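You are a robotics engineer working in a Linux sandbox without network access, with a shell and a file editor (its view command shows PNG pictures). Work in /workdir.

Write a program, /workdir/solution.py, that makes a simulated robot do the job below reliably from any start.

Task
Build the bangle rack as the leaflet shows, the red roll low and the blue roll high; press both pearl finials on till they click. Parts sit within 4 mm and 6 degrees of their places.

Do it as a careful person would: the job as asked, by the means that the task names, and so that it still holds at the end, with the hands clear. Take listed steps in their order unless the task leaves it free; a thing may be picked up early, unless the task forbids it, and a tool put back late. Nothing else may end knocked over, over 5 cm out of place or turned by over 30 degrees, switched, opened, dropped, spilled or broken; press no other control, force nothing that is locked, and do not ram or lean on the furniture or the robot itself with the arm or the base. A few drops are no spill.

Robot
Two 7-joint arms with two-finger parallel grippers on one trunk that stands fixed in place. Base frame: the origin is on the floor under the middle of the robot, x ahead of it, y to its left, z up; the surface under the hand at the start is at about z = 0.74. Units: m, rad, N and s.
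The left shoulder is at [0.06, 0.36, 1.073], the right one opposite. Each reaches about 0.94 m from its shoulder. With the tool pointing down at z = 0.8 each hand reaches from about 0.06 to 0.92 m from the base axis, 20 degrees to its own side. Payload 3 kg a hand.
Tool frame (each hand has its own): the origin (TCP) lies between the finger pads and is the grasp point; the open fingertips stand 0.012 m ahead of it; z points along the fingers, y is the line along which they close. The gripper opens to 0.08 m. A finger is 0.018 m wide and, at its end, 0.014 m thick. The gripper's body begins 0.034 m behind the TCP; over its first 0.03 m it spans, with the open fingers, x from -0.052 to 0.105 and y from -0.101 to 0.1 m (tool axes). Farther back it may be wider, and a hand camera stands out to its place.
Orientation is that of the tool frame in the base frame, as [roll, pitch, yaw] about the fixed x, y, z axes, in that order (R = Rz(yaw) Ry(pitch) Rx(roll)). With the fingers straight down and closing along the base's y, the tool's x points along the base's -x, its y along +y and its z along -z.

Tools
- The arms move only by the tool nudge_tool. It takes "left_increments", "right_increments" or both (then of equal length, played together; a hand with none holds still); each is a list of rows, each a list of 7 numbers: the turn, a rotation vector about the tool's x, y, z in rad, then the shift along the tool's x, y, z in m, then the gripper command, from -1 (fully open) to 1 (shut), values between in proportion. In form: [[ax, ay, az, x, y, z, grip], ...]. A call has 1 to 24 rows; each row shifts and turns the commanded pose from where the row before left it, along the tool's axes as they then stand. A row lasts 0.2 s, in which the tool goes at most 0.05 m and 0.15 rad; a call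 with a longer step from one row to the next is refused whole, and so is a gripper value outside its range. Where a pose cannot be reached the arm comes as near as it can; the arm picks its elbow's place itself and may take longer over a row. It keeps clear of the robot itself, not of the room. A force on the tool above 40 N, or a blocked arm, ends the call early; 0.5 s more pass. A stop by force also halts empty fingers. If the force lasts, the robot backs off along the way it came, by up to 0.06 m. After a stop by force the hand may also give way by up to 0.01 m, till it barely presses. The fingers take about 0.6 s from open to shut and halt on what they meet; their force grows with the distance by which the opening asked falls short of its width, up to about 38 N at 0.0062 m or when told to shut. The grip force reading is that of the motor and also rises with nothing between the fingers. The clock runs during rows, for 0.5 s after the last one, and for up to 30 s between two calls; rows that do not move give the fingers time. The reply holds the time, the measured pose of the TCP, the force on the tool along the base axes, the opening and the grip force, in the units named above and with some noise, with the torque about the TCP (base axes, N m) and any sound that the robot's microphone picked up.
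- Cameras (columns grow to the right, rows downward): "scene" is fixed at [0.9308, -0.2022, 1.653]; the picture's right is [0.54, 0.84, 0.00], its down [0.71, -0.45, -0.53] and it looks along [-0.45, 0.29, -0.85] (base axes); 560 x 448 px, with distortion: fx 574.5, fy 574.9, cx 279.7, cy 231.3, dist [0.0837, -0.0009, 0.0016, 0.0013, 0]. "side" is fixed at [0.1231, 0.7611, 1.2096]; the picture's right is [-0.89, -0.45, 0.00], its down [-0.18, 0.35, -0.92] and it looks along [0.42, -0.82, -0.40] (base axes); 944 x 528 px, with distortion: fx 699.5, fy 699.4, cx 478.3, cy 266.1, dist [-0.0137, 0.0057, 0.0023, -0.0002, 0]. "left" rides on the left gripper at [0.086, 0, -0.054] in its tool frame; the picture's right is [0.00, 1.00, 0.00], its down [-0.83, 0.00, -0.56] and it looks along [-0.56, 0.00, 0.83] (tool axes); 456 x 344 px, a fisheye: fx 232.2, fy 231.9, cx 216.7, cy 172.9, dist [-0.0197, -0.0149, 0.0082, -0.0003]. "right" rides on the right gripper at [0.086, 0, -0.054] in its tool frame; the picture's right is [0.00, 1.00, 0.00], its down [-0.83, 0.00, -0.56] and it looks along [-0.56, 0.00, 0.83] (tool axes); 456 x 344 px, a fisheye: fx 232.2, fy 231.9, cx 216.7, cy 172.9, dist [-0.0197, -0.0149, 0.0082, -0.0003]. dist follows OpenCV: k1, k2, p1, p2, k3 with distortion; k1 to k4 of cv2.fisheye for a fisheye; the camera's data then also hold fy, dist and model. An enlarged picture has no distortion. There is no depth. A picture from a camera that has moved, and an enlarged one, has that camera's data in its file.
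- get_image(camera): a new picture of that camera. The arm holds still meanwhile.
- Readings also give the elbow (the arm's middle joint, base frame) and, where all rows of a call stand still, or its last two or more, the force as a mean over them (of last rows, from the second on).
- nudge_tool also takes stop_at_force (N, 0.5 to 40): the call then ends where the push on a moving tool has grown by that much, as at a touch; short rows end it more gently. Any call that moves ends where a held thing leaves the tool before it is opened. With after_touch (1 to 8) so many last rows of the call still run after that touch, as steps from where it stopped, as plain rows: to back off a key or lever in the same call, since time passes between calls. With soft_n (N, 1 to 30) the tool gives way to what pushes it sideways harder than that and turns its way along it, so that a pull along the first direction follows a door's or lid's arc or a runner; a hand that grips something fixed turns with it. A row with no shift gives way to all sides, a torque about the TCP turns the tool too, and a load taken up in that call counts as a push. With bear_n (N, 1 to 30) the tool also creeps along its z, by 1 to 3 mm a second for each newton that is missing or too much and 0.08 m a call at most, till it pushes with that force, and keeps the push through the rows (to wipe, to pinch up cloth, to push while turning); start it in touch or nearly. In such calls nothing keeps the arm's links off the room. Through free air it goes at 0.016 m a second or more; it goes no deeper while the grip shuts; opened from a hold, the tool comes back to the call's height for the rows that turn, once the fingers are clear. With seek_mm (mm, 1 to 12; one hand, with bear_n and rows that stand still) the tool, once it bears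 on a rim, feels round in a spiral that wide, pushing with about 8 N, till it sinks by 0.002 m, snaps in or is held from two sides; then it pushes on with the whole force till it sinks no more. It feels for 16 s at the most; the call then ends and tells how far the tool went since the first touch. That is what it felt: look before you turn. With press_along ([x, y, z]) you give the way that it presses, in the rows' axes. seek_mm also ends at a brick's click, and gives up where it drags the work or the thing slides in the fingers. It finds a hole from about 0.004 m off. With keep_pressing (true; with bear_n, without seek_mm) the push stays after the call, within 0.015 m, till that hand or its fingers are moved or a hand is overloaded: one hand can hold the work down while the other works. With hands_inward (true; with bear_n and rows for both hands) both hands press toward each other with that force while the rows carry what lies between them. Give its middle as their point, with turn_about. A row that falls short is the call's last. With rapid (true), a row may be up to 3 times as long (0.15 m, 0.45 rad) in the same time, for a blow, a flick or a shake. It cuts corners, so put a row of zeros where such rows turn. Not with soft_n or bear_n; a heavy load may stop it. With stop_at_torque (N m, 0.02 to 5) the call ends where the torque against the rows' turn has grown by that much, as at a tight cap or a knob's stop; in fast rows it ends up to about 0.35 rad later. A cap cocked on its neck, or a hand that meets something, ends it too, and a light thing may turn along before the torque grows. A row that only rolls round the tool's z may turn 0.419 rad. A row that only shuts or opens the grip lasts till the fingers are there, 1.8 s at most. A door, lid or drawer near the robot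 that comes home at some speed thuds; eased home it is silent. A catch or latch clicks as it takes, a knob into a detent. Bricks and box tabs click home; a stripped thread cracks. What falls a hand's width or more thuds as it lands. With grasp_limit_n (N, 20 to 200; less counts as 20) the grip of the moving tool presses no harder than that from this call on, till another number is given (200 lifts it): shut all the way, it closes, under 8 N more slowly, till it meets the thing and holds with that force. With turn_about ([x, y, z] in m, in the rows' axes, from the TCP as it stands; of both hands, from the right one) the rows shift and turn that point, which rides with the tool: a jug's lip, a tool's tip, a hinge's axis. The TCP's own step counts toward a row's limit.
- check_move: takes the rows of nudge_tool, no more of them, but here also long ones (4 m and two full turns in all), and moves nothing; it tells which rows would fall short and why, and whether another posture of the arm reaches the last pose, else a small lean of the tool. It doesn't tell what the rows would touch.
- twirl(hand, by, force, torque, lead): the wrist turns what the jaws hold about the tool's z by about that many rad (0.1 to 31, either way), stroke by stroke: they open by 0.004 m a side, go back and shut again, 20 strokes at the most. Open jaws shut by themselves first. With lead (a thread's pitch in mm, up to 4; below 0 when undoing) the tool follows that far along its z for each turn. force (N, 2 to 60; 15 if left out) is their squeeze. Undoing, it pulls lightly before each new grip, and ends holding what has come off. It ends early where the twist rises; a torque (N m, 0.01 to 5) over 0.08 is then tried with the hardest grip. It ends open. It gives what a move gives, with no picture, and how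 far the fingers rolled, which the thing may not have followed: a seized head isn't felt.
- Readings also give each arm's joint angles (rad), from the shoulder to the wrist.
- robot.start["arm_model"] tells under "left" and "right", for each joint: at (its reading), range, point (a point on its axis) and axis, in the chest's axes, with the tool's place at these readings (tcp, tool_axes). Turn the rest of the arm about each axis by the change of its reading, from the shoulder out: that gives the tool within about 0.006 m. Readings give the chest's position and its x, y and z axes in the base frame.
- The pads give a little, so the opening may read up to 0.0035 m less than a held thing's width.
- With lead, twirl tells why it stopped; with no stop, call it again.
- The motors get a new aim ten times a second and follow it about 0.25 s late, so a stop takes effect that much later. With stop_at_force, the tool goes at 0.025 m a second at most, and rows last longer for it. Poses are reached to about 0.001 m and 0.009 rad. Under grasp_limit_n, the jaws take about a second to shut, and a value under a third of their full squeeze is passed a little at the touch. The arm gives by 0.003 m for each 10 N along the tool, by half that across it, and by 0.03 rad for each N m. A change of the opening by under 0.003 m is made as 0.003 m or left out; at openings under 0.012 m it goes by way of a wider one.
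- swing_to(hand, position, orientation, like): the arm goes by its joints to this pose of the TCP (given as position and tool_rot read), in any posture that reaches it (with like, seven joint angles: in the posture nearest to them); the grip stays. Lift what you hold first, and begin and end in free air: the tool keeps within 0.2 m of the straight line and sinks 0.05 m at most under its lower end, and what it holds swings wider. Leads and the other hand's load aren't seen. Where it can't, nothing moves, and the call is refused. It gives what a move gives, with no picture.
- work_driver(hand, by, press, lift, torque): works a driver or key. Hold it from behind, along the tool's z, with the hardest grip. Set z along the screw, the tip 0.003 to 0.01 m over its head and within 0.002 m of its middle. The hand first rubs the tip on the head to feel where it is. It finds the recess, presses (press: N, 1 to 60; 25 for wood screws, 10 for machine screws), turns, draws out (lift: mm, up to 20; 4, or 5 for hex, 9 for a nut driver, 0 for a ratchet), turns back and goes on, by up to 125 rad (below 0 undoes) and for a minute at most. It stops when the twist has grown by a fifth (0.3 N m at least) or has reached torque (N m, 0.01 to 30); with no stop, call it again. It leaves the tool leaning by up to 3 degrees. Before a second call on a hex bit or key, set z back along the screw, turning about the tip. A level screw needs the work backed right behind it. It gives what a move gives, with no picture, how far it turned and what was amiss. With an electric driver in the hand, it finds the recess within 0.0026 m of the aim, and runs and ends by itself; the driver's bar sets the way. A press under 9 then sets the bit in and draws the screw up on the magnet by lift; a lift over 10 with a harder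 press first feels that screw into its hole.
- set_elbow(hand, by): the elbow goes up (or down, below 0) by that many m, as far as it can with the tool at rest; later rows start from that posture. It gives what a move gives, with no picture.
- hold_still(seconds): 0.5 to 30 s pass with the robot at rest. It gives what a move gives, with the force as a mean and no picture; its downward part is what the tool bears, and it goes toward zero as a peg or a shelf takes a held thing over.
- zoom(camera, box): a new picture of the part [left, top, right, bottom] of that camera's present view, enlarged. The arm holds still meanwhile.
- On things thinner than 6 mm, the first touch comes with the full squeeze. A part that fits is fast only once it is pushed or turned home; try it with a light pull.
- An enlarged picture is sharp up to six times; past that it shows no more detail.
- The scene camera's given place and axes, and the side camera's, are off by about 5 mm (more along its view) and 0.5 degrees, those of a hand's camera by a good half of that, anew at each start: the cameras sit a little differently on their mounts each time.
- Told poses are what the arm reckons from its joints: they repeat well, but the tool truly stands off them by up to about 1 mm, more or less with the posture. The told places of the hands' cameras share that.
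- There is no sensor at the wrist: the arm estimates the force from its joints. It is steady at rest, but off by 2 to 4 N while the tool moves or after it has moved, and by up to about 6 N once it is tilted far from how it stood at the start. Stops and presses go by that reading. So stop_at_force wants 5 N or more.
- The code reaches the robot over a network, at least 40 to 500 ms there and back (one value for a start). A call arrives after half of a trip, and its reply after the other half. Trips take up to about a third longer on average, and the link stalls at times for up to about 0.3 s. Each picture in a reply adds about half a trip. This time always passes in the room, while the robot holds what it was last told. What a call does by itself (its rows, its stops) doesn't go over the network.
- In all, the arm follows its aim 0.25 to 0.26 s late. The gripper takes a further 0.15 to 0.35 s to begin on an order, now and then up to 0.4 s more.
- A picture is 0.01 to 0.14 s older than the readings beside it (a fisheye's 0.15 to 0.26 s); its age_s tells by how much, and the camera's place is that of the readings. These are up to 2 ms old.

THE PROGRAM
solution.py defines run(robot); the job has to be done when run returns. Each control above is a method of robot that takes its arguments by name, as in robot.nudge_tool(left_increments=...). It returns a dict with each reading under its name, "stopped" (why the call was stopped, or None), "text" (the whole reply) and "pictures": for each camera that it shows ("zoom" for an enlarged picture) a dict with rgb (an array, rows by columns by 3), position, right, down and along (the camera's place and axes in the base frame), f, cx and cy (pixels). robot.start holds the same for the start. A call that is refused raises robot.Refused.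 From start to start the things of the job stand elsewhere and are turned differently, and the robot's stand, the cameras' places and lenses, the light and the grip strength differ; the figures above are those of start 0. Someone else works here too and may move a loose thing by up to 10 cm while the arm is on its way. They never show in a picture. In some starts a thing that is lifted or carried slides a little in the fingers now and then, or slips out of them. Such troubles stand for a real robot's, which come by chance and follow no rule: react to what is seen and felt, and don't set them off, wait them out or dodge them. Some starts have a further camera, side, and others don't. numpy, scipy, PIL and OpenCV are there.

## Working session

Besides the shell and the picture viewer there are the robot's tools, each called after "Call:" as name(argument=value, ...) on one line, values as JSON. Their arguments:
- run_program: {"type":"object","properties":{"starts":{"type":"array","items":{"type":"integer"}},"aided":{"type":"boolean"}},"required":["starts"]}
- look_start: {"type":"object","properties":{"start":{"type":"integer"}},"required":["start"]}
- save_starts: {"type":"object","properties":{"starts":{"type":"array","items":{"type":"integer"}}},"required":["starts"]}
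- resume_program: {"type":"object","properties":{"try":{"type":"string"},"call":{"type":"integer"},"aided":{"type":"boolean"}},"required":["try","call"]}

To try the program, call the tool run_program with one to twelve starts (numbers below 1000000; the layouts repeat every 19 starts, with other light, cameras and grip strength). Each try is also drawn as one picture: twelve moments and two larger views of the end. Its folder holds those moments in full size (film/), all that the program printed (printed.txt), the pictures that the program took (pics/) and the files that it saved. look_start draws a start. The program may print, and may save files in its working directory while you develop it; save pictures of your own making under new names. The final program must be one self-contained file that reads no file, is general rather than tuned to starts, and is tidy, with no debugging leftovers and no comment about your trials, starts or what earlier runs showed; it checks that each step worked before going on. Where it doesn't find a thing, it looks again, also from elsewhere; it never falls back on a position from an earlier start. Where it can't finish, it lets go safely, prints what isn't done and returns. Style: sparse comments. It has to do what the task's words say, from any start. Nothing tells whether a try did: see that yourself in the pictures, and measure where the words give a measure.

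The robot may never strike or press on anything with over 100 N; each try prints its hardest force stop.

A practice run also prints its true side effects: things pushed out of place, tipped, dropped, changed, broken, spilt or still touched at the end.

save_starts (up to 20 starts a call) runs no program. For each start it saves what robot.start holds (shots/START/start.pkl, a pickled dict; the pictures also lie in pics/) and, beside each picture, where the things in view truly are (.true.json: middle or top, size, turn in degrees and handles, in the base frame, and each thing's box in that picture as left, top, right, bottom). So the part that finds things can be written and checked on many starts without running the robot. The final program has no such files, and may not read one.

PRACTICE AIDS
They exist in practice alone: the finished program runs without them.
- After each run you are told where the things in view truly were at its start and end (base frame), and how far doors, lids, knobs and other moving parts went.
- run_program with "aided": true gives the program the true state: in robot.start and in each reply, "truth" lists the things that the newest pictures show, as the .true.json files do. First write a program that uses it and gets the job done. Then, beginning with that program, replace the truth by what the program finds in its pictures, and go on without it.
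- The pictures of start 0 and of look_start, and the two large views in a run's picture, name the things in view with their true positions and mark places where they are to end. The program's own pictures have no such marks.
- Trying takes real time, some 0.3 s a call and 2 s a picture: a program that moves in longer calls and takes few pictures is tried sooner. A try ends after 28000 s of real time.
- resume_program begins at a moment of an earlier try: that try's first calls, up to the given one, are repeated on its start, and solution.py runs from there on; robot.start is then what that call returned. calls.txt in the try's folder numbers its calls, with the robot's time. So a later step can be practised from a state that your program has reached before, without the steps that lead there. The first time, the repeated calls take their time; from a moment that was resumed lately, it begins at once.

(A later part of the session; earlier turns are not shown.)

```bash
cd /workdir/dev; cat s2_see.py
```

```text
# ---------------------------------------------------------------- pictures

class Eye:
    """A camera: the error of its mount, and the board's pose in the base frame as it reckons it."""

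    def __init__(self, name, picture):
        self.name = name
        self.first = picture
        self.mount = np.eye(4)
        self.board = np.eye(4)


def told_pose(picture):
    return frame([picture[k] for k in ('right', 'down', 'along')], picture['position'])


def lens(picture, c):
    """Pixels of points given in the camera's axes."""
    k = picture.get('dist')
    if k is not None and picture.get('model') == 'fisheye':
        r = np.hypot(c[..., 0], c[..., 1]) + 1e-12
        t = np.minimum(np.arctan2(r, c[..., 2]), 1.5)
        g = t * (1 + t ** 2 * (k[0] + t ** 2 * (k[1] + t ** 2 * (k[2] + t ** 2 * k[3])))) / r
        x, y = c[..., 0] * g, c[..., 1] * g
    else:
        z = np.maximum(c[..., 2], 1e-4)
        x, y = c[..., 0] / z, c[..., 1] / z
        if k is not None:
            r2 = np.minimum(x * x + y * y, 2.0)
            g = 1 + r2 * (k[0] + r2 * (k[1] + r2 * k[4]))
            x, y = (x * g + 2 * k[2] * x * y + k[3] * (r2 + 2 * x * x),
                    y * g + k[2] * (r2 + 2 * y * y) + 2 * k[3] * x * y)
    return np.stack([picture['f'] * x + picture['cx'], picture.get('fy', picture['f']) * y + picture['cy']], -1)


class View:
    def __init__(self, eye, picture, hands=None, told=None):
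        self.eye, self.picture = eye, picture
        self.hands = hands or Boxes()
        self.told = told_pose(picture) if told is None else told
        self.rgb = np.asarray(picture['rgb'])[..., :3].astype(np.float32)
        self.soft = cv2.GaussianBlur(self.rgb, (0, 0), 0.8)
        self.size = np.array(self.rgb.shape[1::-1])

    @property
    def camera(self):
        return inv(self.eye.board) @ self.told @ self.eye.mount

    @property
    def place(self):
        return self.camera[:3, 3]

    def project(self, X):
        return lens(self.picture, apply(inv(self.camera), X))

    def inside(self, q, margin=3):
        return (q >= margin).all(-1) & (q <= self.size - 1 - margin).all(-1)

    def clear(self, X, blockers):
        return self.inside(self.project(X)) & ~blockers.hide(X, self.place) & ~self.hands.hide(X, self.place, -2 * MM)

    def scale(self, X):
        """Pixels per metre at X."""
        c = apply(inv(self.camera), X)
        return self.picture['f'] / (norm(c, axis=-1) if self.picture.get('model') == 'fisheye' else c[..., 2])

    def sample(self, q, image=None):
        q = q.astype(np.float32)
        return cv2.remap(self.soft if image is None else image, q[..., 0], q[..., 1], cv2.INTER_LINEAR,
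                         borderMode=cv2.BORDER_REPLICATE)

    def plan(self, xs, ys, z):
        """The picture laid out on a level plane (rows along x), and where it holds something."""
        X = np.stack(np.broadcast_arrays(xs[:, None], ys[None], z), -1)
        q = self.project(X)
        return self.sample(q, self.rgb), self.inside(q, 1)


def edge_search(view, q, normal, reach):
    """Offsets from q along the normals to the strongest edge nearby, and which of them are clear."""
    s = np.arange(-np.ceil(reach) - 1, np.ceil(reach) + 1.01, 0.5)
    tangent = normal[:, ::-1] * [1, -1]
    line = q[:, None] + s[None, :, None] * normal[:, None]
    profile = sum(view.sample(line + k * tangent[:, None]) for k in (-2, -1, 0, 1, 2)) / 5
    slope = (profile[:, 2:] - profile[:, :-2]) / (profile.mean(1, keepdims=True) + 25)
    grey = slope.mean(2, keepdims=True)
    g = norm(grey + 2 * (slope - grey), axis=2)
    s = s[1:-1]
    peak = (g[:, 1:-1] >= g[:, :-2]) & (g[:, 1:-1] >= g[:, 2:])
    worth = np.where(peak, np.sqrt(g[:, 1:-1]) * np.exp(-0.5 * (s[1:-1] / reach) ** 2), 0)
    k = worth.argmax(1) + 1
    i = np.arange(len(q))
    a, b, c = g[i, k - 1], g[i, k], g[i, k + 1]
    clear = peak[i, k - 1] & (b > 0.03)
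    return s[k] + np.where(clear, 0.25 * (a - c) / np.minimum(a - 2 * b + c, -1e-6), 0), clear


class Fit:
    """Moves x till the shapes' edges lie on the pictures' edges.

    terms: (view, shape, between, blockers); between(x) is the shape's pose in the camera's axes.
    """

    def __init__(self, terms, sigma, reaches, start=None):
        sigma = np.array(sigma, float)
        x = np.zeros(len(sigma)) if start is None else np.array(start, float)
        for reach in reaches:
            found = [self.measure(term, x, reach) for term in terms]
            self.count = sum(f[0] for f in found)
            found = [f[1:] for f in found if len(f) > 1]
            if not found:
                self.x, self.share, self.spread = x, 0.0, sigma
                return
            soft = np.concatenate([np.maximum(reach * 0.3, 0.5 / f[5]) for f in found])
            for _ in range(3):
                r = self.misses(found, x)
                J = np.stack([(self.misses(found, x + d) - r) / 1e-5 for d in np.eye(len(x)) * 1e-5], 1)
                w = 0.1 / (soft ** 2 + r ** 2)
                H = J.T @ (J * w[:, None]) + np.diag(sigma ** -2)
                x = x - np.linalg.solve(H, J.T @ (w * r) + x / sigma ** 2)
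        self.x = x
        self.spread = np.sqrt(np.diag(inv(H)))
        self.rest = self.misses(found, x)
        spare = 0.4 * MM * (len({id(f[0]) for f in found}) > 1)
        near = np.concatenate([np.maximum(f[1].roughness + spare, 0.9 / f[5]) for f in found])
        self.share = np.sum(np.abs(self.rest) < near) / max(self.count, 1)

    @staticmethod
    def measure(term, x, reach):
        view, shape, between, blockers = term
        T = between(x)
        eye = inv(T)[:3, 3]
        P, tangents = shape.outline(eye)
        c = apply(T, P)
        q = lens(view.picture, c)
        along = lens(view.picture, apply(T, P + tangents * MM)) - q
        camera = view.camera
        scale = view.picture['f'] / np.maximum(c[:, 2], 0.01)
        seen = shape.visible(eye) & view.inside(q, 5) & (c[:, 2] > 0.02) & (norm(along, axis=1) > 0.15 * MM * scale)
        i = np.flatnonzero(seen)
        world = apply(camera, c[i])
        i = i[~(blockers.hide(world, camera[:3, 3]) | view.hands.hide(world, camera[:3, 3], -1.5 * MM))]
        if len(i) < 3:
            return (len(i),)
        normal = unit(along[i])[:, ::-1] * [1, -1]
        offset, clear = edge_search(view, q[i], normal, max(1.5, reach * np.median(scale[i])))
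        hit = q[i] + offset[:, None] * normal
        return len(i), view, shape, between, i[clear], (hit[clear], normal[clear]), scale[i][clear]

    @staticmethod
    def misses(found, x):
        out = []
        for view, shape, between, i, (hit, normal), scale in found:
            T = between(x)
            P = shape.outline(inv(T)[:3, 3])[0][i]
            out.append(np.sum((lens(view.picture, apply(T, P)) - hit) * normal, 1) / scale)
        return np.concatenate(out)


def reaches_from(first):
    steps = [first]
    while steps[-1] > 0.7 * MM:
        steps.append(steps[-1] * 0.65)
    return [first] + steps + steps[-1:]


def fit_group(views, things, about, sigma, reach, blockers, start=None):
    """One small motion about a frame that brings (shape, pose) things onto the pictures."""
    terms = [(v, shape, lambda x, C=inv(v.camera) @ about, B=inv(about) @ T: C @ pose6(x) @ B, blockers)
             for v in views for shape, T in things]
    fit = Fit(terms, sigma, reaches_from(reach), start)
    fit.motion = about @ pose6(fit.x) @ inv(about)
    return fit


def fit_part(views, shape, guess, sigma, reach, blockers, pivot=(0, 0, 0), start=None):
    """The pose of one part near a guess; sigma is in the part's axes, turns are about the pivot."""
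    fit = fit_group(views, [(shape, guess)], guess @ pose(pivot), sigma, reach, blockers, start)
    fit.pose = fit.motion @ guess
    return fit


def tints(rgb):
    log = np.log(rgb + 8)
    return np.stack([log[..., 0] - log[..., 2], log[..., 0] - log[..., 1]], -1).astype(np.float32)


def match_board(view, xs, ys, yaws):
    """Best (score, pose) of the board by its colours, among middles on the grid xs, ys."""
    step = xs[1] - xs[0]
    n = int(0.2 / step)
    pad = np.arange(-n, n + 1) * step
    wide = [np.concatenate([v[0] + pad[:n], v, v[-1] + pad[n + 1:]]) for v in (xs, ys)]
    plan, there = view.plan(wide[0], wide[1], 0.6 * PLINTH_TOP)
    image = np.clip(tints(plan), -0.5, 1.3)
    image[~there] = np.median(image[there], 0) if there.any() else 0
    best = (-1.0, np.eye(4))
    for yaw in yaws:
        u = pad[:, None] * np.cos(yaw) + pad[None] * np.sin(yaw)
        v = -pad[:, None] * np.sin(yaw) + pad[None] * np.cos(yaw)
        model = np.zeros(u.shape + (2,), np.float32)
        model[np.abs(u) > 0.14] = 0.5, 0.18
        model[(np.abs(u) < 0.07) & (np.abs(v) < 0.1)] = 0.8, 0.5
        model[(np.abs(u + 0.11) < 0.004) & (np.abs(v) < 0.095)] = 0.2, 0.6
        mask = ((np.abs(u) < 0.155) & (np.abs(v) < 0.128)).astype(np.float32)
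        score = np.nan_to_num(cv2.matchTemplate(image, model, cv2.TM_CCOEFF_NORMED, mask=mask), posinf=0, neginf=0)
        i, j = np.unravel_index(score.argmax(), score.shape)
        if score[i, j] > best[0]:
            best = (score[i, j], placed(xs[i], ys[j], 0, yaw))
    return best
```

```bash
cd /workdir/dev; cat s2b_find.py s3_arm.py
```

```text
# ---------------------------------------------------------------- finding things

def surface_at(p):
    x, y = np.abs(np.asarray(p)[..., 0]), np.abs(np.asarray(p)[..., 1])
    return np.where((x < 0.07) & (y < 0.1), PLINTH_TOP, np.where((x < 0.14) & (y < 0.28), 0.0, TABLE))[()]


def landing(eye, through, height):
    """Where a ray first passes that high over the plinth, the board or the table."""
    for z in (PLINTH_TOP, 0.0, TABLE):
        p = eye + (through - eye) * (z + height - eye[2]) / (through[2] - eye[2])
        if surface_at(p) >= z:
            return p


def pale_spots(view, blockers):
    """Places that may be finials, as (strength, point), the likeliest first."""
    xs, ys = np.arange(-0.31, 0.36, 0.002), np.arange(-0.62, 0.62, 0.002)
    plan, there = view.plan(xs, ys, 2 * MM)
    light = np.log(plan[..., 2] + 0.3 * plan[..., 1] + 15)
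    soft = cv2.GaussianBlur(light, (0, 0), 1.0)
    round_about = [np.roll(soft, (round(7 * np.cos(a)), round(7 * np.sin(a))), (0, 1)) for a in np.arange(12) * PI / 6]
    round_about = np.sort(round_about, 0)
    strength = (cv2.GaussianBlur(light, (0, 0), 1.8) - (round_about[8] + round_about[10]) / 2) * there
    i, j = np.nonzero((strength == cv2.dilate(strength, np.ones((11, 11)))) & (strength > 0.03))
    points = np.reshape([landing(view.place, np.array([x, y, 2 * MM]), 8 * MM) for x, y in zip(xs[i], ys[j])], (-1, 3))
    free = view.clear(points, blockers) & (view.scale(points) > 330) & (blockers.distance(points) > 5 * MM)
    return sorted(zip(strength[i, j][free], points[free]), key=lambda spot: -spot[0])


def likely_spots(views, blockers):
    """The pale spots of all views, ranked by how well the views that see them agree."""
    spots = [pale_spots(view, blockers) for view in views]
    ranked = []
    for _, p in [spot for found in spots for spot in found[:8]]:
        strengths = [max([s for s, q in found if norm(q - p) < 0.016], default=0) for view, found in zip(views, spots)
                     if view.clear(p[None], blockers)[0] and view.scale(p) > 330]
        ranked.append((sum(strengths) / (len(strengths) + 0.7), p))
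    best = []
    for strength, p in sorted(ranked, key=lambda r: -r[0]):
        if strength > 0.055 and all(norm(p - q) > 0.02 for q in best):
            best.append(p)
    return best


def find_ball(view, near, reach, blockers):
    """The middle of a finial within reach of a point, or None."""
    ray = unit(near - view.place)
    u = unit(np.cross(ray, [0.61, 0.79, 0.03]))
    v = np.cross(ray, u)
    step = 0.4 * MM
    grid = np.arange(-reach - 11 * MM, reach + 11 * MM, step)
    q = view.project(near + grid[:, None, None] * u + grid[None, :, None] * v)
    patch = cv2.GaussianBlur(np.log(view.sample(q) + 15), (0, 0), 1.0)
    slope = (np.gradient(patch, axis=0) + 1j * np.gradient(patch, axis=1)) * view.inside(q)[..., None]
    size = np.sqrt((np.abs(slope) ** 2).mean(2)) + 0.008
    k = np.arange(-27, 28) * step
    at = k[:, None] + 1j * k[None]
    ring = np.exp(-0.5 * ((np.abs(at) - PEARL_R) / (0.4 * MM)) ** 2)
    score = fftconvolve((slope ** 2).mean(2) / size ** 2, ring * np.exp(-2j * np.angle(at)), 'valid').real / ring.sum()
    sharp = score - cv2.GaussianBlur(score, (0, 0), 4.0)
    peaks = np.argwhere(sharp == cv2.dilate(sharp, np.ones((5, 5))))
    best = (1.0, None)
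    for i, j in sorted(peaks, key=lambda peak: -sharp[tuple(peak)])[:4]:
        guess = frame([u, v, ray], near + grid[i + 27] * u + grid[j + 27] * v)
        fit = fit_part([view], PEARL, guess, [0.002, 0.002, 0.008, 1e-6, 1e-6, 1e-6], 0.8 * MM, blockers)
        in_range = abs(norm(fit.pose[:3, 3] - view.place) / norm(near - view.place) - 1) < 0.1
        if fit.share > 0.6 and fit.count > 15 and in_range and fit.share + score[i, j] > best[0]:
            best = fit.share + score[i, j], fit.pose[:3, 3]
    return best[1]


def meeting(sightings):
    """The point nearest to the rays of (view, middle) sightings, and how far they pass from it."""
    A, b = np.zeros((3, 3)), np.zeros(3)
    for view, middle in sightings:
        ray = unit(middle - view.place)
        weight = (np.eye(3) - 0.995 * np.outer(ray, ray)) / norm(middle - view.place) ** 2
        A, b = A + weight, b + weight @ middle
    p = np.linalg.solve(A, b)
    return p, max(norm(np.cross(p - middle, unit(middle - view.place))) for view, middle in sightings)


def find_hole(sightings, blockers):
    """The way a finial's hole faces and how plainly it shows, as a dark spot or as a cut in the outline."""
    n = np.arange(4000) + 0.5
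    z, a = 1 - n / 2000, n * PI * (3 - np.sqrt(5))
    ways = np.stack([np.sqrt(1 - z * z) * np.cos(a), np.sqrt(1 - z * z) * np.sin(a), z], 1)
    a, t = (np.arange(12) * PI / 6)[:, None], np.linspace(-4, 4, 9)[:, None]
    score = np.zeros(len(ways))
    for view, middle in sightings:
        eye, light = unit(view.place - middle), np.log(view.soft + 10)
        facing = (ways @ eye)[:, None, None]
        across = unit(np.cross(ways, eye))[:, None]
        out, ring = np.cross(eye, across), np.cos(a) * across + np.sin(a) * np.cross(ways[:, None], across)

        def at(offset):
            return view.sample(view.project(middle + offset * MM), light)

        inner, mid, outer = [at(ways[:, None] * depth + ring * r).mean(2) for depth, r in ((6.3, 1), (6.3, 2.2), (7, 4.8))]
        dark = np.sort(outer, 1)[:, :6].mean(1) - (inner.mean(1) + 2 * mid.mean(1)) / 3
        flat = 7 * np.sqrt(1 - facing ** 2) + np.abs(facing) * np.sqrt(5.4 ** 2 - t ** 2)
        cut, whole = [norm(at(across * t + out * (r + 0.4)) - at(across * t + out * (r - 0.4)), axis=2).mean(1)
                      for r in (flat, np.sqrt(81 - t ** 2))]
        face_on, side_on = [view.inside(view.project(X)) & ~blockers.hide(X, view.place, -2 * MM)
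                            for X in (middle + ways * PEARL_FLAT, middle + out[:, 0] * PEARL_R)]
        score += face_on * np.clip(facing.ravel() * 5 - 1, 0, 1) * np.clip(dark / 0.25, -0.3, 2)
        score += side_on * np.clip(4 - 10 * np.abs(facing.ravel()), 0, 1) * np.clip(
            (cut - whole) / (np.median(whole) + 0.05), -1, 1)
    return ways[score.argmax()], score.max()


def find_leaflet(views, blockers):
    """The pose of the leaflet's lower edge, where pale paper begins on the wooden table."""
    xs, ys = np.arange(0.1, 0.4, 0.002), np.arange(-0.5, 0.5, 0.01)
    X = np.stack(np.broadcast_arrays(xs[:, None], ys[None], TABLE), -1)
    total, count = 0, 0
    for view in views:
        tint = np.clip(tints(view.plan(xs, ys, TABLE)[0])[..., 0], -0.1, 0.7)
        seen = view.clear(X.reshape(-1, 3), blockers).reshape(tint.shape)
        step = cv2.blur(np.roll(tint, 3, 0) - np.roll(tint, -3, 0), (1, 3))
        seen &= np.roll(seen, 4, 0) & np.roll(seen, -4, 0)
        total, count = total + np.clip(step, -0.1, 0.25) * seen, count + seen
    step = total / (count + 0.3)
    best = (-1.0, None)
    for yaw in np.radians(np.arange(-30, 30.1, 1.0)):
        shift = np.round(-np.tan(yaw) * ys / 0.002).astype(int)
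        sheared = np.take_along_axis(step, np.clip(np.arange(len(xs))[:, None] + shift, 0, len(xs) - 1), 0)
        score = uniform_filter1d(sheared, int(round(42 * np.cos(yaw))), 1, mode='constant')
        i, j = np.unravel_index(score.argmax(), score.shape)
        if score[i, j] > best[0]:
            best = score[i, j], placed(xs[i] - np.tan(yaw) * ys[j], ys[j], TABLE, yaw)
    return best


def coloured(rgb, colour):
    r, g, b = np.moveaxis(rgb + 4, -1, 0)
    if colour == 'red':
        return (r > 2.8 * g) & (r > 2.5 * b) & (r > 35)
    if colour == 'blue':
        return (b > 1.9 * r) & (b > 1.25 * g) & (b > 30)
    if colour == 'pink':
        return (r > 1.2 * g) & (r < 2.9 * g) & (b > 1.07 * g) & (r > b) & (r > 50)
    return (b < 0.82 * g) & (np.log(r / g) < 0.03 + 0.7 * np.log(g / b)) & (g > 40)


def flattened(view, colour):
    """The view with the roll's ribs and shading painted over."""
    flat = copy.copy(view)
    mask = cv2.morphologyEx(coloured(view.soft, colour).astype(np.uint8), cv2.MORPH_CLOSE, np.ones((3, 3)))
    paint = (220, 0, 0) if colour == 'red' else (0, 30, 220)
    flat.soft = cv2.GaussianBlur(np.where(mask[..., None] > 0, np.float32(paint), view.rgb), (0, 0), 0.8)
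    return flat


class Evidence:
    """A view laid out on the board's plane: 1 where it shows the colour, -1 where not, 0 where that tells nothing."""
    step = 0.002
    xs, ys = np.arange(-0.6, 0.6, step), np.arange(-0.9, 0.9, step)

    def __init__(self, view, colour, blockers, alike):
        self.eye = view.place
        plan, there = view.plan(self.xs, self.ys, 0.0)
        shows = coloured(plan, colour)
        idle = np.where(shows, self.shadow(alike), self.shadow(blockers + view.hands)) | ~there
        if colour == 'wood':
            idle |= shows & ~self.shadow(BOARD.boxes, -2)
        self.image = cv2.GaussianBlur(np.where(idle, 0, 2 * shows - 1).astype(np.float32), (0, 0), 1.2)

    def cells(self, X):
        X = X - self.eye
        on_plane = self.eye[:2] - X[..., :2] * self.eye[2] / np.minimum(X[..., 2:], -0.01)
        return ((on_plane - (self.xs[0], self.ys[0])) / self.step)[..., ::-1].astype(np.float32)

    def shadow(self, boxes, grow=1):
        mask = np.zeros((len(self.xs), len(self.ys)), np.uint8)
        for corners in boxes.corners():
            if corners[:, 2].min() < self.eye[2] - 0.01:
                cv2.fillConvexPoly(mask, cv2.convexHull(np.round(self.cells(corners)).astype(np.int32)), 1)
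        return (cv2.dilate if grow > 0 else cv2.erode)(mask, np.ones((3, 3)), iterations=abs(grow)) > 0

    def at(self, X):
        return cv2.remap(self.image, self.cells(X), None, cv2.INTER_LINEAR)

    def random_points(self, count, random):
        """Points on rays that show the colour, mostly low ones."""
        i, j = np.nonzero(self.image > 0.5)
        if len(i) < 30:
            return np.zeros((0, 3))
        k = random.integers(len(i), size=count)
        on_plane = np.stack([self.xs[i[k]], self.ys[j[k]], 0 * k], 1)
        return on_plane + (self.eye - on_plane) * (TABLE + 0.17 * random.random((count, 1)) ** 2) / self.eye[2]


def hunt(shape, evidence):
    """The poses in which the shape best covers the patches of its colour, however it lies."""
    random = np.random.default_rng(0)
    points, normals = shape.skin
    middle = points.mean(0)
    points = points - middle

    def scores(R, p):
        X, N = points @ R.transpose(0, 2, 1) + p[:, None], normals @ R.transpose(0, 2, 1)
        total = -len(evidence) * np.clip((surface_at(X) - X[..., 2]) / 0.005 - 0.3, 0, 2)
        for seen in evidence:
            to_eye = seen.eye - p
            weight = np.maximum(np.einsum('nij,nj->ni', N, to_eye), 0) * 0.09 / norm(to_eye, axis=1, keepdims=True) ** 3
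            total += seen.at(X) * weight
        return total.mean(1)

    seeds = np.concatenate([seen.random_points(12000 // len(evidence), random) for seen in evidence])
    seeds = seeds[(np.abs(seeds[:, :2]) < (0.38, 0.62)).all(1)]
    if not len(seeds):
        return []
    seeds = seeds[np.argsort(-sum(seen.at(seeds[None])[0] for seen in evidence))[:4000]]
    angles = random.uniform(-PI, PI, (len(seeds), 3))
    angles[::2, 0], angles[::2, 1] = np.sign(angles[::2, 0]) * PI / 2, 0
    R = Rotation.from_euler('xyz', angles).as_matrix()
    p = seeds - 0.6 * np.einsum('nij,nj->ni', R, points[random.integers(len(points), size=len(seeds))])
    best = np.argsort(-scores(R, p))[:60]
    R, p = R[best], p[best]
    for spread in 0.8 ** np.arange(16):
        R, p = R[:max(8, int(60 * spread))], p[:max(8, int(60 * spread))]
        steps = random.normal(size=(len(p), 40, 6)) * spread * (random.random((len(p), 40, 6)) < 0.5)
        steps[:, 0] = 0
        turned = R[:, None] @ Rotation.from_rotvec(0.35 * steps[..., 3:].reshape(-1, 3)).as_matrix().reshape(-1, 40, 3, 3)
        shifted = p[:, None] + 0.015 * steps[..., :3]
        score = scores(turned.reshape(-1, 3, 3), shifted.reshape(-1, 3)).reshape(-1, 40)
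        i = np.argsort(-score.max(1))
        R, p, score = turned[i, score.argmax(1)[i]], shifted[i, score.argmax(1)[i]], score.max(1)[i]
    return [frame(axes.T, place - axes @ middle) for axes, place, s in zip(R, p, score) if s > max(0.03, 0.7 * score[0])]


# ---------------------------------------------------------------- arms

class Chain:
    """An arm's joints, for choosing postures."""

    def __init__(self, model, chest):
        self.rest = np.array(model['at'])
        self.low, self.high = np.array(model['range']).T + [[0.12], [-0.12]]
        self.points = apply(chest, model['point'])
        self.axes = unit(np.array(model['axis']) @ chest[:3, :3].T)
        self.tool = chest @ frame(model['tool_axes'], model['tcp'])

    def forward(self, q):
        turns = Rotation.from_rotvec(self.axes * (q - self.rest)[:, None]).as_matrix()
        T, step, points, axes = np.eye(4), np.eye(4), [], []
        for R, p, a in zip(turns, self.points, self.axes):
            points.append(T[:3, :3] @ p + T[:3, 3])
            axes.append(T[:3, :3] @ a)
            step[:3, :3], step[:3, 3] = R, p - R @ p
            T = T @ step
        return T @ self.tool, np.array(points), np.array(axes)

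    def spine(self, q):
        """Points along the arm, from its foot to the fingers."""
        tool, joints, _ = self.forward(q)
        corners = [joints[1] - (0, 0, 0.3), *joints[[1, 3, 5, 6]], tool[:3, 3]]
        return np.concatenate([np.linspace(a, b, 6) for a, b in zip(corners, corners[1:])])

    def solve(self, T, swivels=(0.0, 0.35, -0.35)):
        """Joint angles with the elbow up, or None."""
        out = T[:3, 3] - 0.15 * T[:3, 2] - self.points[0]
        if norm(out) > 0.85:
            return None
        free, middle = [0, 1, 3, 4, 5, 6], (self.low[6] + self.high[6]) / 2
        for swivel in swivels:
            q = np.array([np.arctan2(out[1], out[0]) * self.axes[0, 2], 0.2, swivel, 2.0, 0, 0.9, 0])
            now, _, axes = self.forward(q)
            q[6] = turn_of(T[:3, :3] @ now[:3, :3].T) @ axes[6]
            for _ in range(30):
                now, points, axes = self.forward(q)
                miss = np.concatenate([T[:3, 3] - now[:3, 3], 0.3 * turn_of(T[:3, :3] @ now[:3, :3].T)])
                if norm(miss) < 0.5 * MM:
                    break
                J = np.concatenate([np.cross(axes, now[:3, 3] - points), 0.3 * axes], 1)[free].T
                step = J.T @ np.linalg.solve(J @ J.T + 2e-4 * np.eye(6), miss)
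                q[free] += step / max(1, np.abs(step).max() / 0.5)
                q[6] = wrap(q[6] - middle) + middle
            if norm(miss) < 0.5 * MM and (q > self.low).all() and (q < self.high).all() and q[3] > 0.65 and abs(q[4]) < 1.6:
                return q
        return None


class Rig:
    """The link to the robot, with its newest readings."""

    def __init__(self, robot):
        self.robot = robot
        self.state = dict(robot.start)
        self.scene = Eye('scene', robot.start['pictures']['scene'])
        self.arms = [Arm(self, 'left', 1), Arm(self, 'right', -1)]
        self.settled = False
        self.sounds = []

    def call(self, control, **arguments):
        try:
            reply = getattr(self.robot, control)(**arguments)
        except self.robot.Refused as refusal:
            raise Trouble('%s was refused: %s' % (control, refusal))
        if 'left_position' in reply:
            self.state.update(reply)
        self.sounds += [line for line in reply['text'].splitlines() if line.startswith('heard')]
        return reply

    def settle(self, seconds=0.5):
        self.call('hold_still', seconds=seconds)
        self.settled = True
        for arm in self.arms:
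            arm.correct_aim()

    def picture(self, eye, box=None):
        if not self.settled:
            self.settle()
        if box is None:
            picture = self.call('get_image', camera=eye.name)['pictures'][eye.name]
        else:
            picture = self.call('zoom', camera=eye.name, box=[int(v) for v in box])['pictures']['zoom']
        hands, told = Boxes(), None
        for arm in self.arms:
            if arm.eye is eye:
                told = arm.told @ arm.camera_in_tool
            hands += gripper(arm.width, camera=arm.eye is not eye).at(arm.tool)
        return View(eye, picture, hands, told)

    def close_up(self, eye, camera, points, least):
        """An enlarged picture that holds the points; camera is the eye's present pose."""
        q = lens(eye.first, apply(inv(camera), np.reshape(points, (-1, 3))))
        size = np.array(eye.first['rgb'].shape[1::-1])
        middle = np.clip((q.min(0) + q.max(0)) / 2, least / 2, size - least / 2)
        half = np.maximum((q.max(0) - q.min(0)) / 2 + 3, least / 2)
        return self.picture(eye, [*np.maximum(middle - half, 0), *np.minimum(middle + half, size)])


class Arm:
    def __init__(self, rig, name, side):
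        self.rig, self.name, self.side = rig, name, side
        self.eye = Eye(name, rig.state['pictures'][name])
        self.aim, self.doubt, self.in_air = None, None, False
        self.lose_aim()
        self.camera_in_tool = inv(self.told) @ told_pose(self.eye.first)
        self.chain = Chain(rig.state['arm_model'][name], frame(rig.state['chest axes'], rig.state['chest position']))
        self.rest = hand_pose((0.42, 0.38 * side, BOARD_HEIGHT + 0.33))
        self.spine_at_rest = self.chain.spine(self.chain.solve(self.rest))
        self.squeeze = -1.0
        self.parked = False

    def read(self, what):
        return self.rig.state[self.name + '_' + what]

    @property
    def told(self):
        T = np.eye(4)
        T[:3, :3], T[:3, 3] = Rotation.from_euler('xyz', self.read('tool_rot')).as_matrix(), self.read('position')
        return T

    @property
    def tool(self):
        return inv(self.eye.board) @ self.told

    @property
    def goal(self):
        return inv(self.eye.board) @ self.aim

    @property
    def width(self):
        return self.read('width')

    @property
    def force(self):
        return np.array(self.read('contact_force'))

    def sight(self):
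        """How an error of the whole commanded path shows at the tool."""
        H = np.eye(6)
        H[:3, 3:] = np.cross(np.eye(3), self.aim[:3, 3]).T
        return H

    def lose_aim(self):
        self.aim = self.told
        back = inv(self.sight())
        self.doubt = back @ np.diag([1.5 * MM] * 3 + [0.006] * 3) ** 2 @ back.T
        self.in_air = False

    def correct_aim(self):
        """The robot does not tell its commanded pose, so it is filtered from the readings at rest."""
        if not self.in_air or self.astray():
            return
        self.in_air = False
        H = self.sight()
        off = np.concatenate([self.told[:3, 3] - self.aim[:3, 3], turn_of(self.told @ inv(self.aim))])
        gain = self.doubt @ H.T @ inv(H @ self.doubt @ H.T + np.diag([0.5 * MM] * 3 + [0.004] * 3) ** 2)
        self.aim = pose6(gain @ off) @ self.aim
        self.doubt = self.doubt - gain @ H @ self.doubt + np.diag([0.05 * MM] * 3 + [1e-4] * 3) ** 2

    def camera_at(self, T):
        return T @ self.camera_in_tool @ self.eye.mount

    def viewpoint(self, target, yaw, elevation, distance, aside=0.0):
        """The hand's pose from which its camera looks along yaw and down at the target."""
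        ray = np.array([np.cos(yaw) * np.cos(elevation), np.sin(yaw) * np.cos(elevation), -np.sin(elevation)])
        T = hand_pose((0, 0, 0), yaw + aside, (0, max(elevation - 1.05, 0) + min(elevation - 0.7, 0)))
        return pose(target - distance * ray - self.camera_at(T)[:3, 3]) @ T

    def look(self, points=None, least=60):
        if points is None:
            return self.rig.picture(self.eye)
        return self.rig.close_up(self.eye, self.camera_at(self.tool), points, least)

    def coordinates(self, T):
        """Place, yaw and lean of a pose, with the yaw counted within the wrist's range."""
        M = T @ inv(DOWN)
        q = Rotation.from_matrix(M[:3, :3]).as_quat()
        yaw = 2 * np.arctan2(q[2], q[3])
        lean = turn_of(placed(0, 0, 0, -yaw) @ M)[:2]
        middle = self.easy_yaw(T[:3, 3])
        return np.array([*T[:3, 3], middle + wrap(yaw - middle), *lean])

    def easy_yaw(self, p):
        out = p - apply(inv(self.eye.board), self.chain.points[0])
        return np.arctan2(out[1], out[0]) - 0.8 * self.side

    def twist(self, T):
        return abs(self.coordinates(T)[3] - self.easy_yaw(T[:3, 3]))

    def path(self, start, targets, step, turn):
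        poses = []
        a = self.coordinates(start)
        for target in targets:
            b = self.coordinates(target)
            n = int(max(1, np.ceil(norm(b[:3] - a[:3]) / step), np.ceil(norm(b[3:] - a[3:]) / turn)))
            poses += [hand_pose(c[:3], c[3], c[4:]) for c in np.linspace(a, b, n + 1)[1:]]
            a = b
        return poses

    def rows(self, poses):
        steps = [inv(a) @ b for a, b in zip([self.goal] + poses, poses)]
        return [[float(v) for v in (*turn_of(s), *s[:3, 3], self.squeeze)] for s in steps]

    def posture(self, T):
        return self.chain.solve(self.eye.board @ T)

    def swing(self, T):
        """By the joints to a pose high over the work, which also brings the elbow back up."""
        q, aim = self.posture(T), self.eye.board @ T
        if q is None:
            return self.go(T)
        self.rig.settled = self.parked = False
        try:
            reply = self.rig.call('swing_to', hand=self.name, position=aim[:3, 3].tolist(), like=q.tolist(),
                                  orientation=Rotation.from_matrix(aim[:3, :3]).as_euler('xyz').tolist())
        except Trouble:
            return self.go(T)
        self.lose_aim()
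        if reply['stopped']:
            raise Trouble('the %s arm was stopped: %s' % (self.name, reply['stopped']))

    def send(self, rows, **options):
        self.rig.settled = self.parked = False
        return self.rig.call('nudge_tool', **{self.name + '_increments': rows}, **options)

    def move(self, *targets, step=0.035, turn=0.14, **options):
        """Through the targets; gives the reason if the move was stopped."""
        poses = self.path(self.goal, targets, step, turn)
        for i in range(0, len(poses), 24):
            part = poses[i:i + 24]
            reply = self.send(self.rows(part), **options)
            self.in_air = False
            if reply['stopped']:
                self.stopped_on([self.aim] + [self.eye.board @ T for T in part], reply['stopped'])
                return reply['stopped']
            self.aim = self.eye.board @ part[-1]
        return None

    def stopped_on(self, poses, reason):
        line = poses[-1][:3, 3] - poses[0][:3, 3]
        straight = norm(turn_of(inv(poses[0]) @ poses[-1])) < 0.02 and norm(line) > MM
        if straight and "row's line" in reason:
            line = unit(line)
            self.aim = pose(line * (line @ (self.told[:3, 3] - self.aim[:3, 3]))) @ self.aim
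            self.doubt[:3, :3] += np.outer(line, line) * MM ** 2
            if not self.astray():
                return
        self.lose_aim()

    def astray(self):
        off = inv(self.aim) @ self.told
        return norm(off[:3, 3]) > 3 * MM or norm(turn_of(off)) > 0.025

    def go(self, *targets, **options):
        """A move through free air that has to arrive."""
        for _ in range(3):
            stop = self.move(*targets, **options)
            if stop:
                raise Trouble('the %s hand was stopped: %s' % (self.name, stop))
            self.in_air = True
            if self.astray():
                self.rig.settle()
            if not self.astray():
                return
            self.lose_aim()
            targets = targets[-1:]
        raise OutOfReach('the %s hand does not reach its aim' % self.name)

    def push(self, T, force):
        """Slowly toward a pose; tells whether a force stopped the hand."""
        return self.move(T, step=2.5 * MM, stop_at_force=force) is not None

    def touch(self, T, force):
        """As push, but since the force reading drifts, a stop counts only once a further push gains nothing."""
        for _ in range(4):
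            before = self.told[:3, 3]
            if not self.push(T, force):
                return False
            if norm(self.told[:3, 3] - before) < 1.5 * MM:
                break
        return True

    def jaws(self, width, **options):
        self.squeeze = float(np.clip(1 - width / 0.04, -1, 1))
        self.send([[0.0] * 6 + [self.squeeze]], **options)
        return self.width

    def seek(self, force, radius):
        """Presses down and feels round for the hole."""
        self.send([[0.0] * 6 + [self.squeeze]] * 2, bear_n=force, seek_mm=radius / MM,
                  press_along=(-self.tool[2, :3]).tolist())
        self.lose_aim()

    def rise(self):
        if self.goal[2, 3] < HIGH - 5 * MM:
            self.go(raised(self.goal, HIGH - self.goal[2, 3]))
        if tilt_of(self.goal) > 0.9:
            c = self.coordinates(self.goal)
            self.go(hand_pose(c[:3], c[3], c[4:] / 2))

    def park(self):
        if not self.parked:
            self.rise()
            self.swing(inv(self.eye.board) @ self.rest)
            self.parked = True

    def calibrate(self):
        """Finds the camera's mount and the board's place from several sides of the plinth."""
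        views = []
        for x, y, z, yaw, lean in ((0, 0.06, 0.2, 0, 0), (0, -0.06, 0.2, 0, 0), (-0.03, 0, 0.21, -3.0, 0),
                                   (-0.03, 0, 0.2, -1.5, 0), (0, 0.1, 0.21, -1.5, -0.5)):
            self.go(hand_pose((x, y * self.side, z), yaw * self.side, (0, lean)))
            if not views:
                grid = np.arange(-0.05, 0.05, 0.002)
                score, shift = match_board(self.look(), grid, grid, np.radians([-3, 0, 3]))
                if score < 0.5:
                    raise Trouble('the plinth is not where the scene camera saw it')
                self.eye.board = self.eye.board @ shift
            views.append(self.look(PLINTH.points * [1.15, 1.1, 1]))
        self.fit_mount(views, 0.01, 9 * MM)
        self.jaws(0)
        spot = hand_pose((0, 0, PLINTH_TOP + TIP), -PI / 2 * self.side)
        self.go(raised(spot, 0.19), raised(spot, 0.03))
        if not self.touch(raised(spot, -0.025), 6):
            raise Trouble('the %s hand does not feel the plinth' % self.name)
        self.rig.settle()
        rise = pose((0, 0, self.tool[2, 3] - spot[2, 3] + 0.3 * MM * max(0.0, self.force[2])))
        self.go(raised(spot, 0.19))
        self.eye.board = self.eye.board @ rise
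        self.eye.mount = inv(self.camera_in_tool) @ inv(rise) @ self.camera_in_tool @ self.eye.mount
        return self.fit_mount(views, 0.02 * MM, 2 * MM)

    def fit_mount(self, views, height_doubt, reach):
        board = self.eye.board
        now = np.concatenate([np.zeros(6), self.eye.mount[:3, 3], turn_of(self.eye.mount)])
        terms = [(v, PLINTH, lambda x, C=inv(v.told) @ board: inv(pose6(x[6:])) @ C @ pose6(x[:6]), Boxes())
                 for v in views]
        fit = Fit(terms, [.01, .01, height_doubt, .0007, .0007, .03] + [.004] * 3 + [.007] * 3, reaches_from(reach), now)
        if fit.share < 0.6:
            raise Trouble('the %s camera does not make out the plinth' % self.name)
        self.eye.board, self.eye.mount = board @ pose6(fit.x[:6]), pose6(fit.x[6:])
        return fit
```

```bash
cd /workdir/dev; cat s4_parts.py
```

```text
# ---------------------------------------------------------------- the parts

YAWS = np.arange(24) * PI / 12
HOLDERS = [placed(0.04, 0.15 * s, 0, yaw) for s in (1, -1) for yaw in (0, PI)]
TABLE_SPOTS = [(x, s * y) for s in (1, -1) for x, y in ((-0.03, 0.38), (0.08, 0.38))]


class Part:
    """goals: its poses in the rack; entry: how far it sinks in there; slack: how far off it may sit;
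    pinch: the opening asked to hold it; play: how much wider than it the jaws open to let go."""
    view_elevations, view_distance, most_tilt, pinch = [(0.9, 1.1)], 0.27, 0.8, 0.0
    twins = [np.eye(4)]
    loose_sigma = [0.01, 0.01, 0.01, 0.15, 0.1, 0.1]

    def __init__(self, name):
        self.name = name
        self.pose, self.last = None, np.zeros(3)
        self.done = False
        self.failed_grasps, self.rests = [], []
        self.missed_at = np.full(3, np.inf)

    @property
    def boxes(self):
        return Boxes() if self.pose is None else self.shape.boxes.at(self.pose)

    @property
    def points(self):
        return apply(self.pose, self.shape.points)

    @property
    def middle(self):
        return self.points.mean(0)

    def lose(self):
        if self.pose is not None:
            self.last = self.middle
        self.pose, self.done = None, False

    def width_in(self, hands):
        return np.full(np.shape(hands)[:-2], self.thickness)

    def held_by(self, arm):
        return arm.width > max(self.thickness / 2, self.pinch + MM)

    def prepared(self, view):
        return view

    def view_cost(self, ray):
        return abs(ray @ self.pose[:3, 0]) ** 2

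    def fit(self, views, guess, sigma, reach, blockers):
        return fit_part(views, self.shape, guess, sigma, reach, blockers, self.shape.points.mean(0))

    def follow(self, view, blockers, reach):
        """Corrects the pose from a picture; tells whether the part is about where it was thought to be."""
        fit = self.fit([self.prepared(view)], self.pose, self.sigma, reach, blockers)
        self.share = fit.share
        if fit.share < 0.55 or fit.count < 20:
            return False
        self.pose = fit.pose
        return True

    def make_out(self, views, guesses, blockers, clutter, alike, least):
        """Fits the guesses and, if they fit poorly, whatever shows the part's colour."""
        def merit(fit):
            return fit.count * (fit.share - 0.3) * np.exp(-2 * norm(fit.pose[:3, 3] - self.last))

        prepared = [self.prepared(view) for view in views]
        fits = [self.fit(prepared, T, self.sigma, 6 * MM, blockers) for T in guesses]
        fits = [fit for fit in fits if fit.count > 20]
        if max([fit.share for fit in fits], default=0) < 0.8:
            found = hunt(self.shape, [Evidence(view, self.colour, clutter, alike) for view in views])
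            fits += [self.fit(prepared, T @ twin, self.loose_sigma, 4 * MM, blockers) for T in found for twin in self.twins]
        fits = [fit for fit in fits if fit.count > 20 and fit.share > least]
        if fits:
            self.pose, self.share = max(fits, key=merit).pose, max(fits, key=merit).share
        return bool(fits)

    def in_hand(self, view, tool, blockers):
        """Corrects the pose of the held part, which may have slid or swung in the fingers."""
        view, pinch = self.prepared(view), tool @ pose((0, 0, 0.6 * TIP))

        def fits_from(swings, sigma):
            for slid, swing in product(self.slides, swings):
                guess = raised(self.pose, -slid)
                fit = fit_group([view], [(self.shape, guess)], pinch, sigma, 3 * MM, blockers, (0, 0, 0, *swing, 0))
                fit.pose = fit.motion @ guess
                yield fit.share - 2 * norm(fit.pose[:3, 3] - self.pose[:3, 3]) - 0.2 * norm(fit.x[3:]), fit

        fits = list(fits_from([(0, 0)], self.hand_sigma))
        if max(fit.share for _, fit in fits) < 0.85:
            fits += fits_from(self.swings, self.swing_sigma)
        fit = max(fits, key=lambda f: f[0])[1]
        self.share = fit.share
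        if fit.share > 0.5:
            self.pose = fit.pose
        return fit.share > 0.5

    def off(self, goals):
        """How far the part's far points are from the nearest of these poses."""
        return min(norm(apply(T, self.shape.points) - self.points, axis=1).max() for T in goals)


class Plate(Part):
    """It is taken by its faces or, where it has fallen flat, across its edges."""
    most_tilt = 1.6
    swings = list(product((0, 0.14, -0.14, 0.28, -0.28), (0, 0.12, -0.12)))
    swing_sigma = [0.006, 0.0015, 0.012, 0.12, 0.15, 0.04]

    def width_in(self, hands):
        return np.where(np.abs(hands[..., :3, 1] @ self.pose[:3, 1]) > 0.7, self.thickness, self.breadth)

    def view_cost(self, ray):
        return 1 - (ray @ self.pose[:3, 1]) ** 2

    def edge_holds(self, middle, closing, leans):
        """(cost, hand) in the part's frame, from either face and to several depths."""
        holds = []
        for face, way, lean, (cost, depth) in product((1, -1), (1, -1), leans, ((1.0, -0.7), (0.5, 2), (0, 6))):
            up, across = np.array([0, face, 0]), way * np.array(closing)
            height = TIP * np.cos(lean) + 9 * MM * abs(np.sin(lean)) - self.thickness / 2 - depth * MM
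            holds.append((cost + 2, frame([np.cross(across, up), across, up], middle) @ hand_pose((0, 0, height), 0, (0, lean))))
        return holds

    def grasps(self):
        costs, hands = [np.array(column) for column in zip(*self.holds())]
        openings = self.width_in(self.pose @ hands) + self.play
        return [(cost, self.pose @ hand, opening) for cost, hand, opening in zip(costs, hands, openings)
                if tilt_of(self.pose @ hand) < 0.85 and gripper(opening).clearance(hand, self.shape.boxes) > 0.5 * MM]

    def flat_rests(self):
        """Flat on the table, turned so that it can be stood up, or overturned so far that it falls flat."""
        middle = pose(-self.shape.points.mean(0))
        lays = [(cost, pose(r=(0, tilt, 0)) @ placed(0, 0, 0, face * PI / 2) @ middle)
                for cost, tilt in ((5, PI / 2), (8, PI - 0.5)) for face in (1, -1)]
        return [(cost, placed(x, y, TABLE - self.shape.boxes.lowest(T), yaw * np.sign(y)) @ T)
                for x, y in TABLE_SPOTS for yaw in YAWS[:9:2] for cost, T in lays]


class End(Plate):
    shape, colour, thickness, breadth, play = END, 'wood', 8 * MM, 50 * MM, 22 * MM
    entry, slack, sunk = TAB, 6 * MM, 8 * MM
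    sigma = [0.005, 0.003, 0.002, 0.03, 0.02, 0.02]
    hand_sigma = [0.004, 0.001, 0.012, 0.005, 0.04, 0.005]
    slides = np.arange(0, 36, 7) * MM

    def __init__(self, name, side):
        super().__init__(name)
        self.side = side
        self.goals = [placed(0, SLOT_Y * side, SEAT)]
        self.homes = [T for T in HOLDERS if T[1, 3] * side > 0]
        self.last = self.homes[0][:3, 3]

    def holds(self):
        holds = [(cost, hand_pose((x, 0, z), 0, (0, lean)))
                 for cost, x, z, lean in ((0, 0.027, 0.1035, -0.2), (0.8, 0.024, 0.111, 0), (1.3, 0.012, 0.111, 0))]
        if self.pose[2, 2] < 0.97:
            spots = np.array([(27, 103), (52, 112), (-10, 85), (-42, 62), (-42, 35), (52, 75), (52, 35), (0, 15)]) * MM
            holds += [(2, hand_pose((x, 0, z), yaw, (0, lean))) for x, z in spots for yaw in (0, PI) for lean in YAWS]
            for middle in ((0.045, 0, 0.1255), (0, 0, 0.0075)):
                holds += self.edge_holds(middle, (1, 0, 0), (-0.3, 0, 0.25, 0.5, 0.7))
        return holds

    def resting_places(self):
        return [(0, T) for T in HOLDERS] + self.flat_rests()


class Rail(Plate):
    shape, colour, thickness, breadth, play = RAIL, 'pink', 4 * MM, 28 * MM, 16 * MM
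    entry, slack, sunk = 2 * RAIL_NOTCH, 4 * MM, 8 * MM
    sigma = [0.005, 0.003, 0.002, 0.04, 0.01, 0.02]
    hand_sigma = [0.001, 0.001, 0.01, 0.005, 0.04, 0.005]
    slides = np.arange(0, 22, 7) * MM
    twins = [np.eye(4), pose((0, 0, 0.028), (PI, 0, 0))]
    goals = [placed(0, 0, SEAT + RAIL_FLOOR - RAIL_NOTCH, yaw) for yaw in (-PI / 2, PI / 2)]
    homes = [placed(-0.11, 0, 0, yaw) for yaw in (-PI / 2, PI / 2)]

    def holds(self):
        holds = [(30 * z + 20 * abs(x - 0.012), hand_pose((0, 0, z), yaw) @ pose((x, 0, 0)))
                 for z in (0.016, 0.019, 0.022) for x in (0.012, 0, -0.012, 0.04, -0.04) for yaw in (0, PI)]
        if self.pose[2, 2] < 0.97:
            holds += [(2, pose((0, 0, 0.028), (PI, 0, 0)) @ hand) for _, hand in holds]
            for x in (0, 0.025, -0.025, 0.05, -0.05):
                holds += [(cost + 20 * abs(x), hand) for cost, hand in self.edge_holds((x, 0, 0.014), (0, 0, 1), (-0.25, 0, 0.4))]
        return holds

    def resting_places(self):
        """In its holder or, to get at its faces, leaning in the notches of the blue roll."""
        x, floor = ROLL_NOTCH['blue']
        leaning = [(2, pose((x - 2.3 * MM * way, y, SEAT + floor + MM), (0, 0.35 * way, 0)) @ placed(0, 0, 0, yaw))
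                   for way in (1, -1) for y in (0.012, -0.012) for yaw in (-PI / 2, PI / 2)]
        return [(0, T) for T in self.homes] + leaning + self.flat_rests()


class BangleRoll(Part):
    shape, thickness, play = ROLL, 2 * ROLL_R, 10 * MM
    entry, slack, sunk = 22 * MM, 4.5 * MM, 6 * MM
    sigma = [0.01, 0.01, 0.004, 1e-6, 0.08, 0.1]
    loose_sigma = [0.01, 0.01, 0.01, 1e-6, 0.1, 0.1]
    hand_sigma = [0.005, 0.001, 0.004, 1e-6, 0.06, 0.01]
    swing_sigma = [0.008, 0.001, 0.006, 1e-6, 0.2, 0.02]
    slides = [0, 7 * MM]
    swings = [(0, pitch) for pitch in (0.1, -0.1, 0.22, -0.22, 0.35, -0.35)]
    spins = [pose(r=(0, 0, yaw)) @ pose(r=(spin, 0, 0)) for yaw in (0, PI) for spin in np.radians(np.arange(-80, 81, 5))]
    homes = []

    def __init__(self, colour):
        super().__init__(colour + ' roll')
        self.colour = colour
        x, floor = ROLL_NOTCH[colour]
        self.goals = [placed(x, 0, SEAT + floor + AXLE_R, PI / 2) @ spin for spin in self.spins]

    def prepared(self, view):
        return flattened(view, self.colour)

    def off(self, goals):
        tips = np.array([[AXLE_HALF, 0, 0], [-AXLE_HALF, 0, 0]])
        return min(norm(apply(T, tips[::way]) - apply(self.pose, tips), axis=1).max() for T in goals for way in (1, -1))

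    def grasps(self):
        along = self.pose[:3, 0]
        across = unit(np.cross([0, 0, 1], along))
        self.pose = frame([along, across, np.cross(along, across)], self.pose[:3, 3])
        return [(25 * abs(x) + abs(lean) + 80 * back + 30 * (0.05 - opening),
                 self.pose @ hand_pose((x, 0, 0), yaw, (lean, 0)) @ pose((0, 0, MM - back)), opening)
                for x in np.arange(-0.048, 0.049, 0.012) for yaw in (0, PI) for lean in np.arange(-0.6, 0.61, 0.2)
                for back in (0, 0.004, 0.008) for opening in (0.05, 0.038)]

    def resting_places(self):
        places = ((0.02, 0.235, 0.017), (-0.02, 0.195, ROLL_R), (0, 0.33, TABLE + ROLL_R), (0, 0.41, TABLE + ROLL_R))
        return [(0, placed(x, s * y, z) @ spin) for s in (1, -1) for x, y, z in places for spin in self.spins[::2]]


class Finial(Part):
    """It stands on its flat, or lies still with its hole at one of a few tilts."""
    shape, thickness, play = PEARL, 2 * PEARL_R, 12 * MM
    entry, slack, sunk = 8 * MM, 5 * MM, 4 * MM
    view_elevations, view_distance = [(1.5, 1.3, 1.1), (0.8, 0.62, 1.0)], 0.22
    steady_tilts = np.radians([0, 78, 120, 143, 180])
    pinch = 14 * MM  # jaws told to shut would shoot a slipping ball away

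    def __init__(self):
        super().__init__('finial')
        self.goals = []
        self.hunch = np.zeros(3)

    @property
    def tilt(self):
        return np.arccos(np.clip(self.pose[2, 2], -1, 1))

    def lay(self, middle, hole=(0, 0, -1)):
        """The hole is darkest toward its top, so it seems to face a little higher than it does."""
        tilt = self.steady_tilts[np.abs(self.steady_tilts + 0.1 - np.arccos(-hole[2])).argmin()]
        self.pose = placed(*middle, np.arctan2(hole[1], hole[0])) @ pose(r=(0, -tilt, 0))

    def view_cost(self, ray):
        return 2.5 * ray @ self.hunch

    def follow(self, view, blockers, reach):
        middle = find_ball(view, self.middle, reach + 4 * MM, blockers)
        if middle is None:
            return False
        eye = view.place
        shift = eye + (middle - eye) * (self.middle[2] - eye[2]) / (middle[2] - eye[2]) - self.middle
        self.pose = pose(shift) @ self.pose
        return norm(shift) < 3 * MM

    def in_hand(self, view, tool, blockers):
        about, sigma = frame(tool[:3, :3].T, self.middle), [0.003, 0.0004, 0.004, 1e-6, 1e-6, 1e-6]
        fits = [fit_group([view], [(PEARL, self.pose)], about, sigma, 1.5 * MM, blockers, (0, 0, z * MM, 0, 0, 0))
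                for z in (0, 2.5, -2.5, 5, -5, 7.5)]
        fit = max(fits, key=lambda f: f.share - 20 * norm(f.x[:3]))
        self.share = fit.share
        if fit.share > 0.5:
            self.pose = fit.motion @ self.pose
        return fit.share > 0.5

    def off(self, goals):
        return min([norm(T[:3, 3] - self.middle) for T in goals], default=np.inf)

    def grasps(self):
        if self.tilt > 0.3:
            way = np.arctan2(-self.pose[1, 2], -self.pose[0, 2]) if self.tilt < 3.1 else YAWS
            return (self.grasps_at(np.append(way, way + PI), np.radians([0, -12, 12, -23, 23, 33, 42]), 0.5)
                    + [(cost + 1, T, w) for cost, T, w in self.grasps_at(YAWS, (0, 0.25, -0.25), 2)])
        return self.grasps_at(YAWS, (0, 0.17, -0.17, 0.35, -0.35), 2)

    def grasps_at(self, yaws, leans, lean_cost):
        height, out = min(self.middle[2] - surface_at(self.middle), PEARL_R), []
        for lean in leans:
            depth = min(TIP - (height - 1.3 * MM - 8 * MM * abs(np.sin(lean))) / np.cos(lean), 9 * MM)
            out += [(lean_cost * abs(lean) + 150 * abs(x) + 40 * (0.034 - opening),
                     hand_pose(self.middle, yaw, (0, lean)) @ pose((x, 0, -d)), opening)
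                    for d in {depth, 8.5 * MM if self.tilt > 0.3 else depth}
                    for yaw in yaws for x in (0, 0.003, -0.003) for opening in (0.034, 0.025)]
        return out

    def resting_places(self):
        """Near enough to upright to drop on its flat or, where there is room to turn it further, at a steady tilt."""
        table = [(x, s * y) for s in (1, -1) for x, y in ((-0.03, 0.35), (0.05, 0.39))]
        board = [(x, s * y) for s in (1, -1) for x, y in ((-0.06, 0.19), (-0.095, 0.225), (0.02, 0.235))]
        upright = [(4 * tilt ** 2, tilt) for tilt in np.radians([0, 11, 21] if self.tilt > 0.3 else [0])]
        steady = [(3 + 2 * tilt, tilt) for tilt in self.steady_tilts[1:] if tilt < self.tilt + 0.3]
        return [(cost, placed(x, y, surface_at((x, y)) + min(PEARL_R, PEARL_FLAT + 4.2 * MM * tilt), yaw)
                 @ pose(r=(0, -tilt, 0)))
                for spots, tilts, yaws in ((table + board, upright, YAWS[::2]), (table, steady, (PI / 2, -PI / 2)))
                for x, y in spots for cost, tilt in tilts for yaw in yaws]
```

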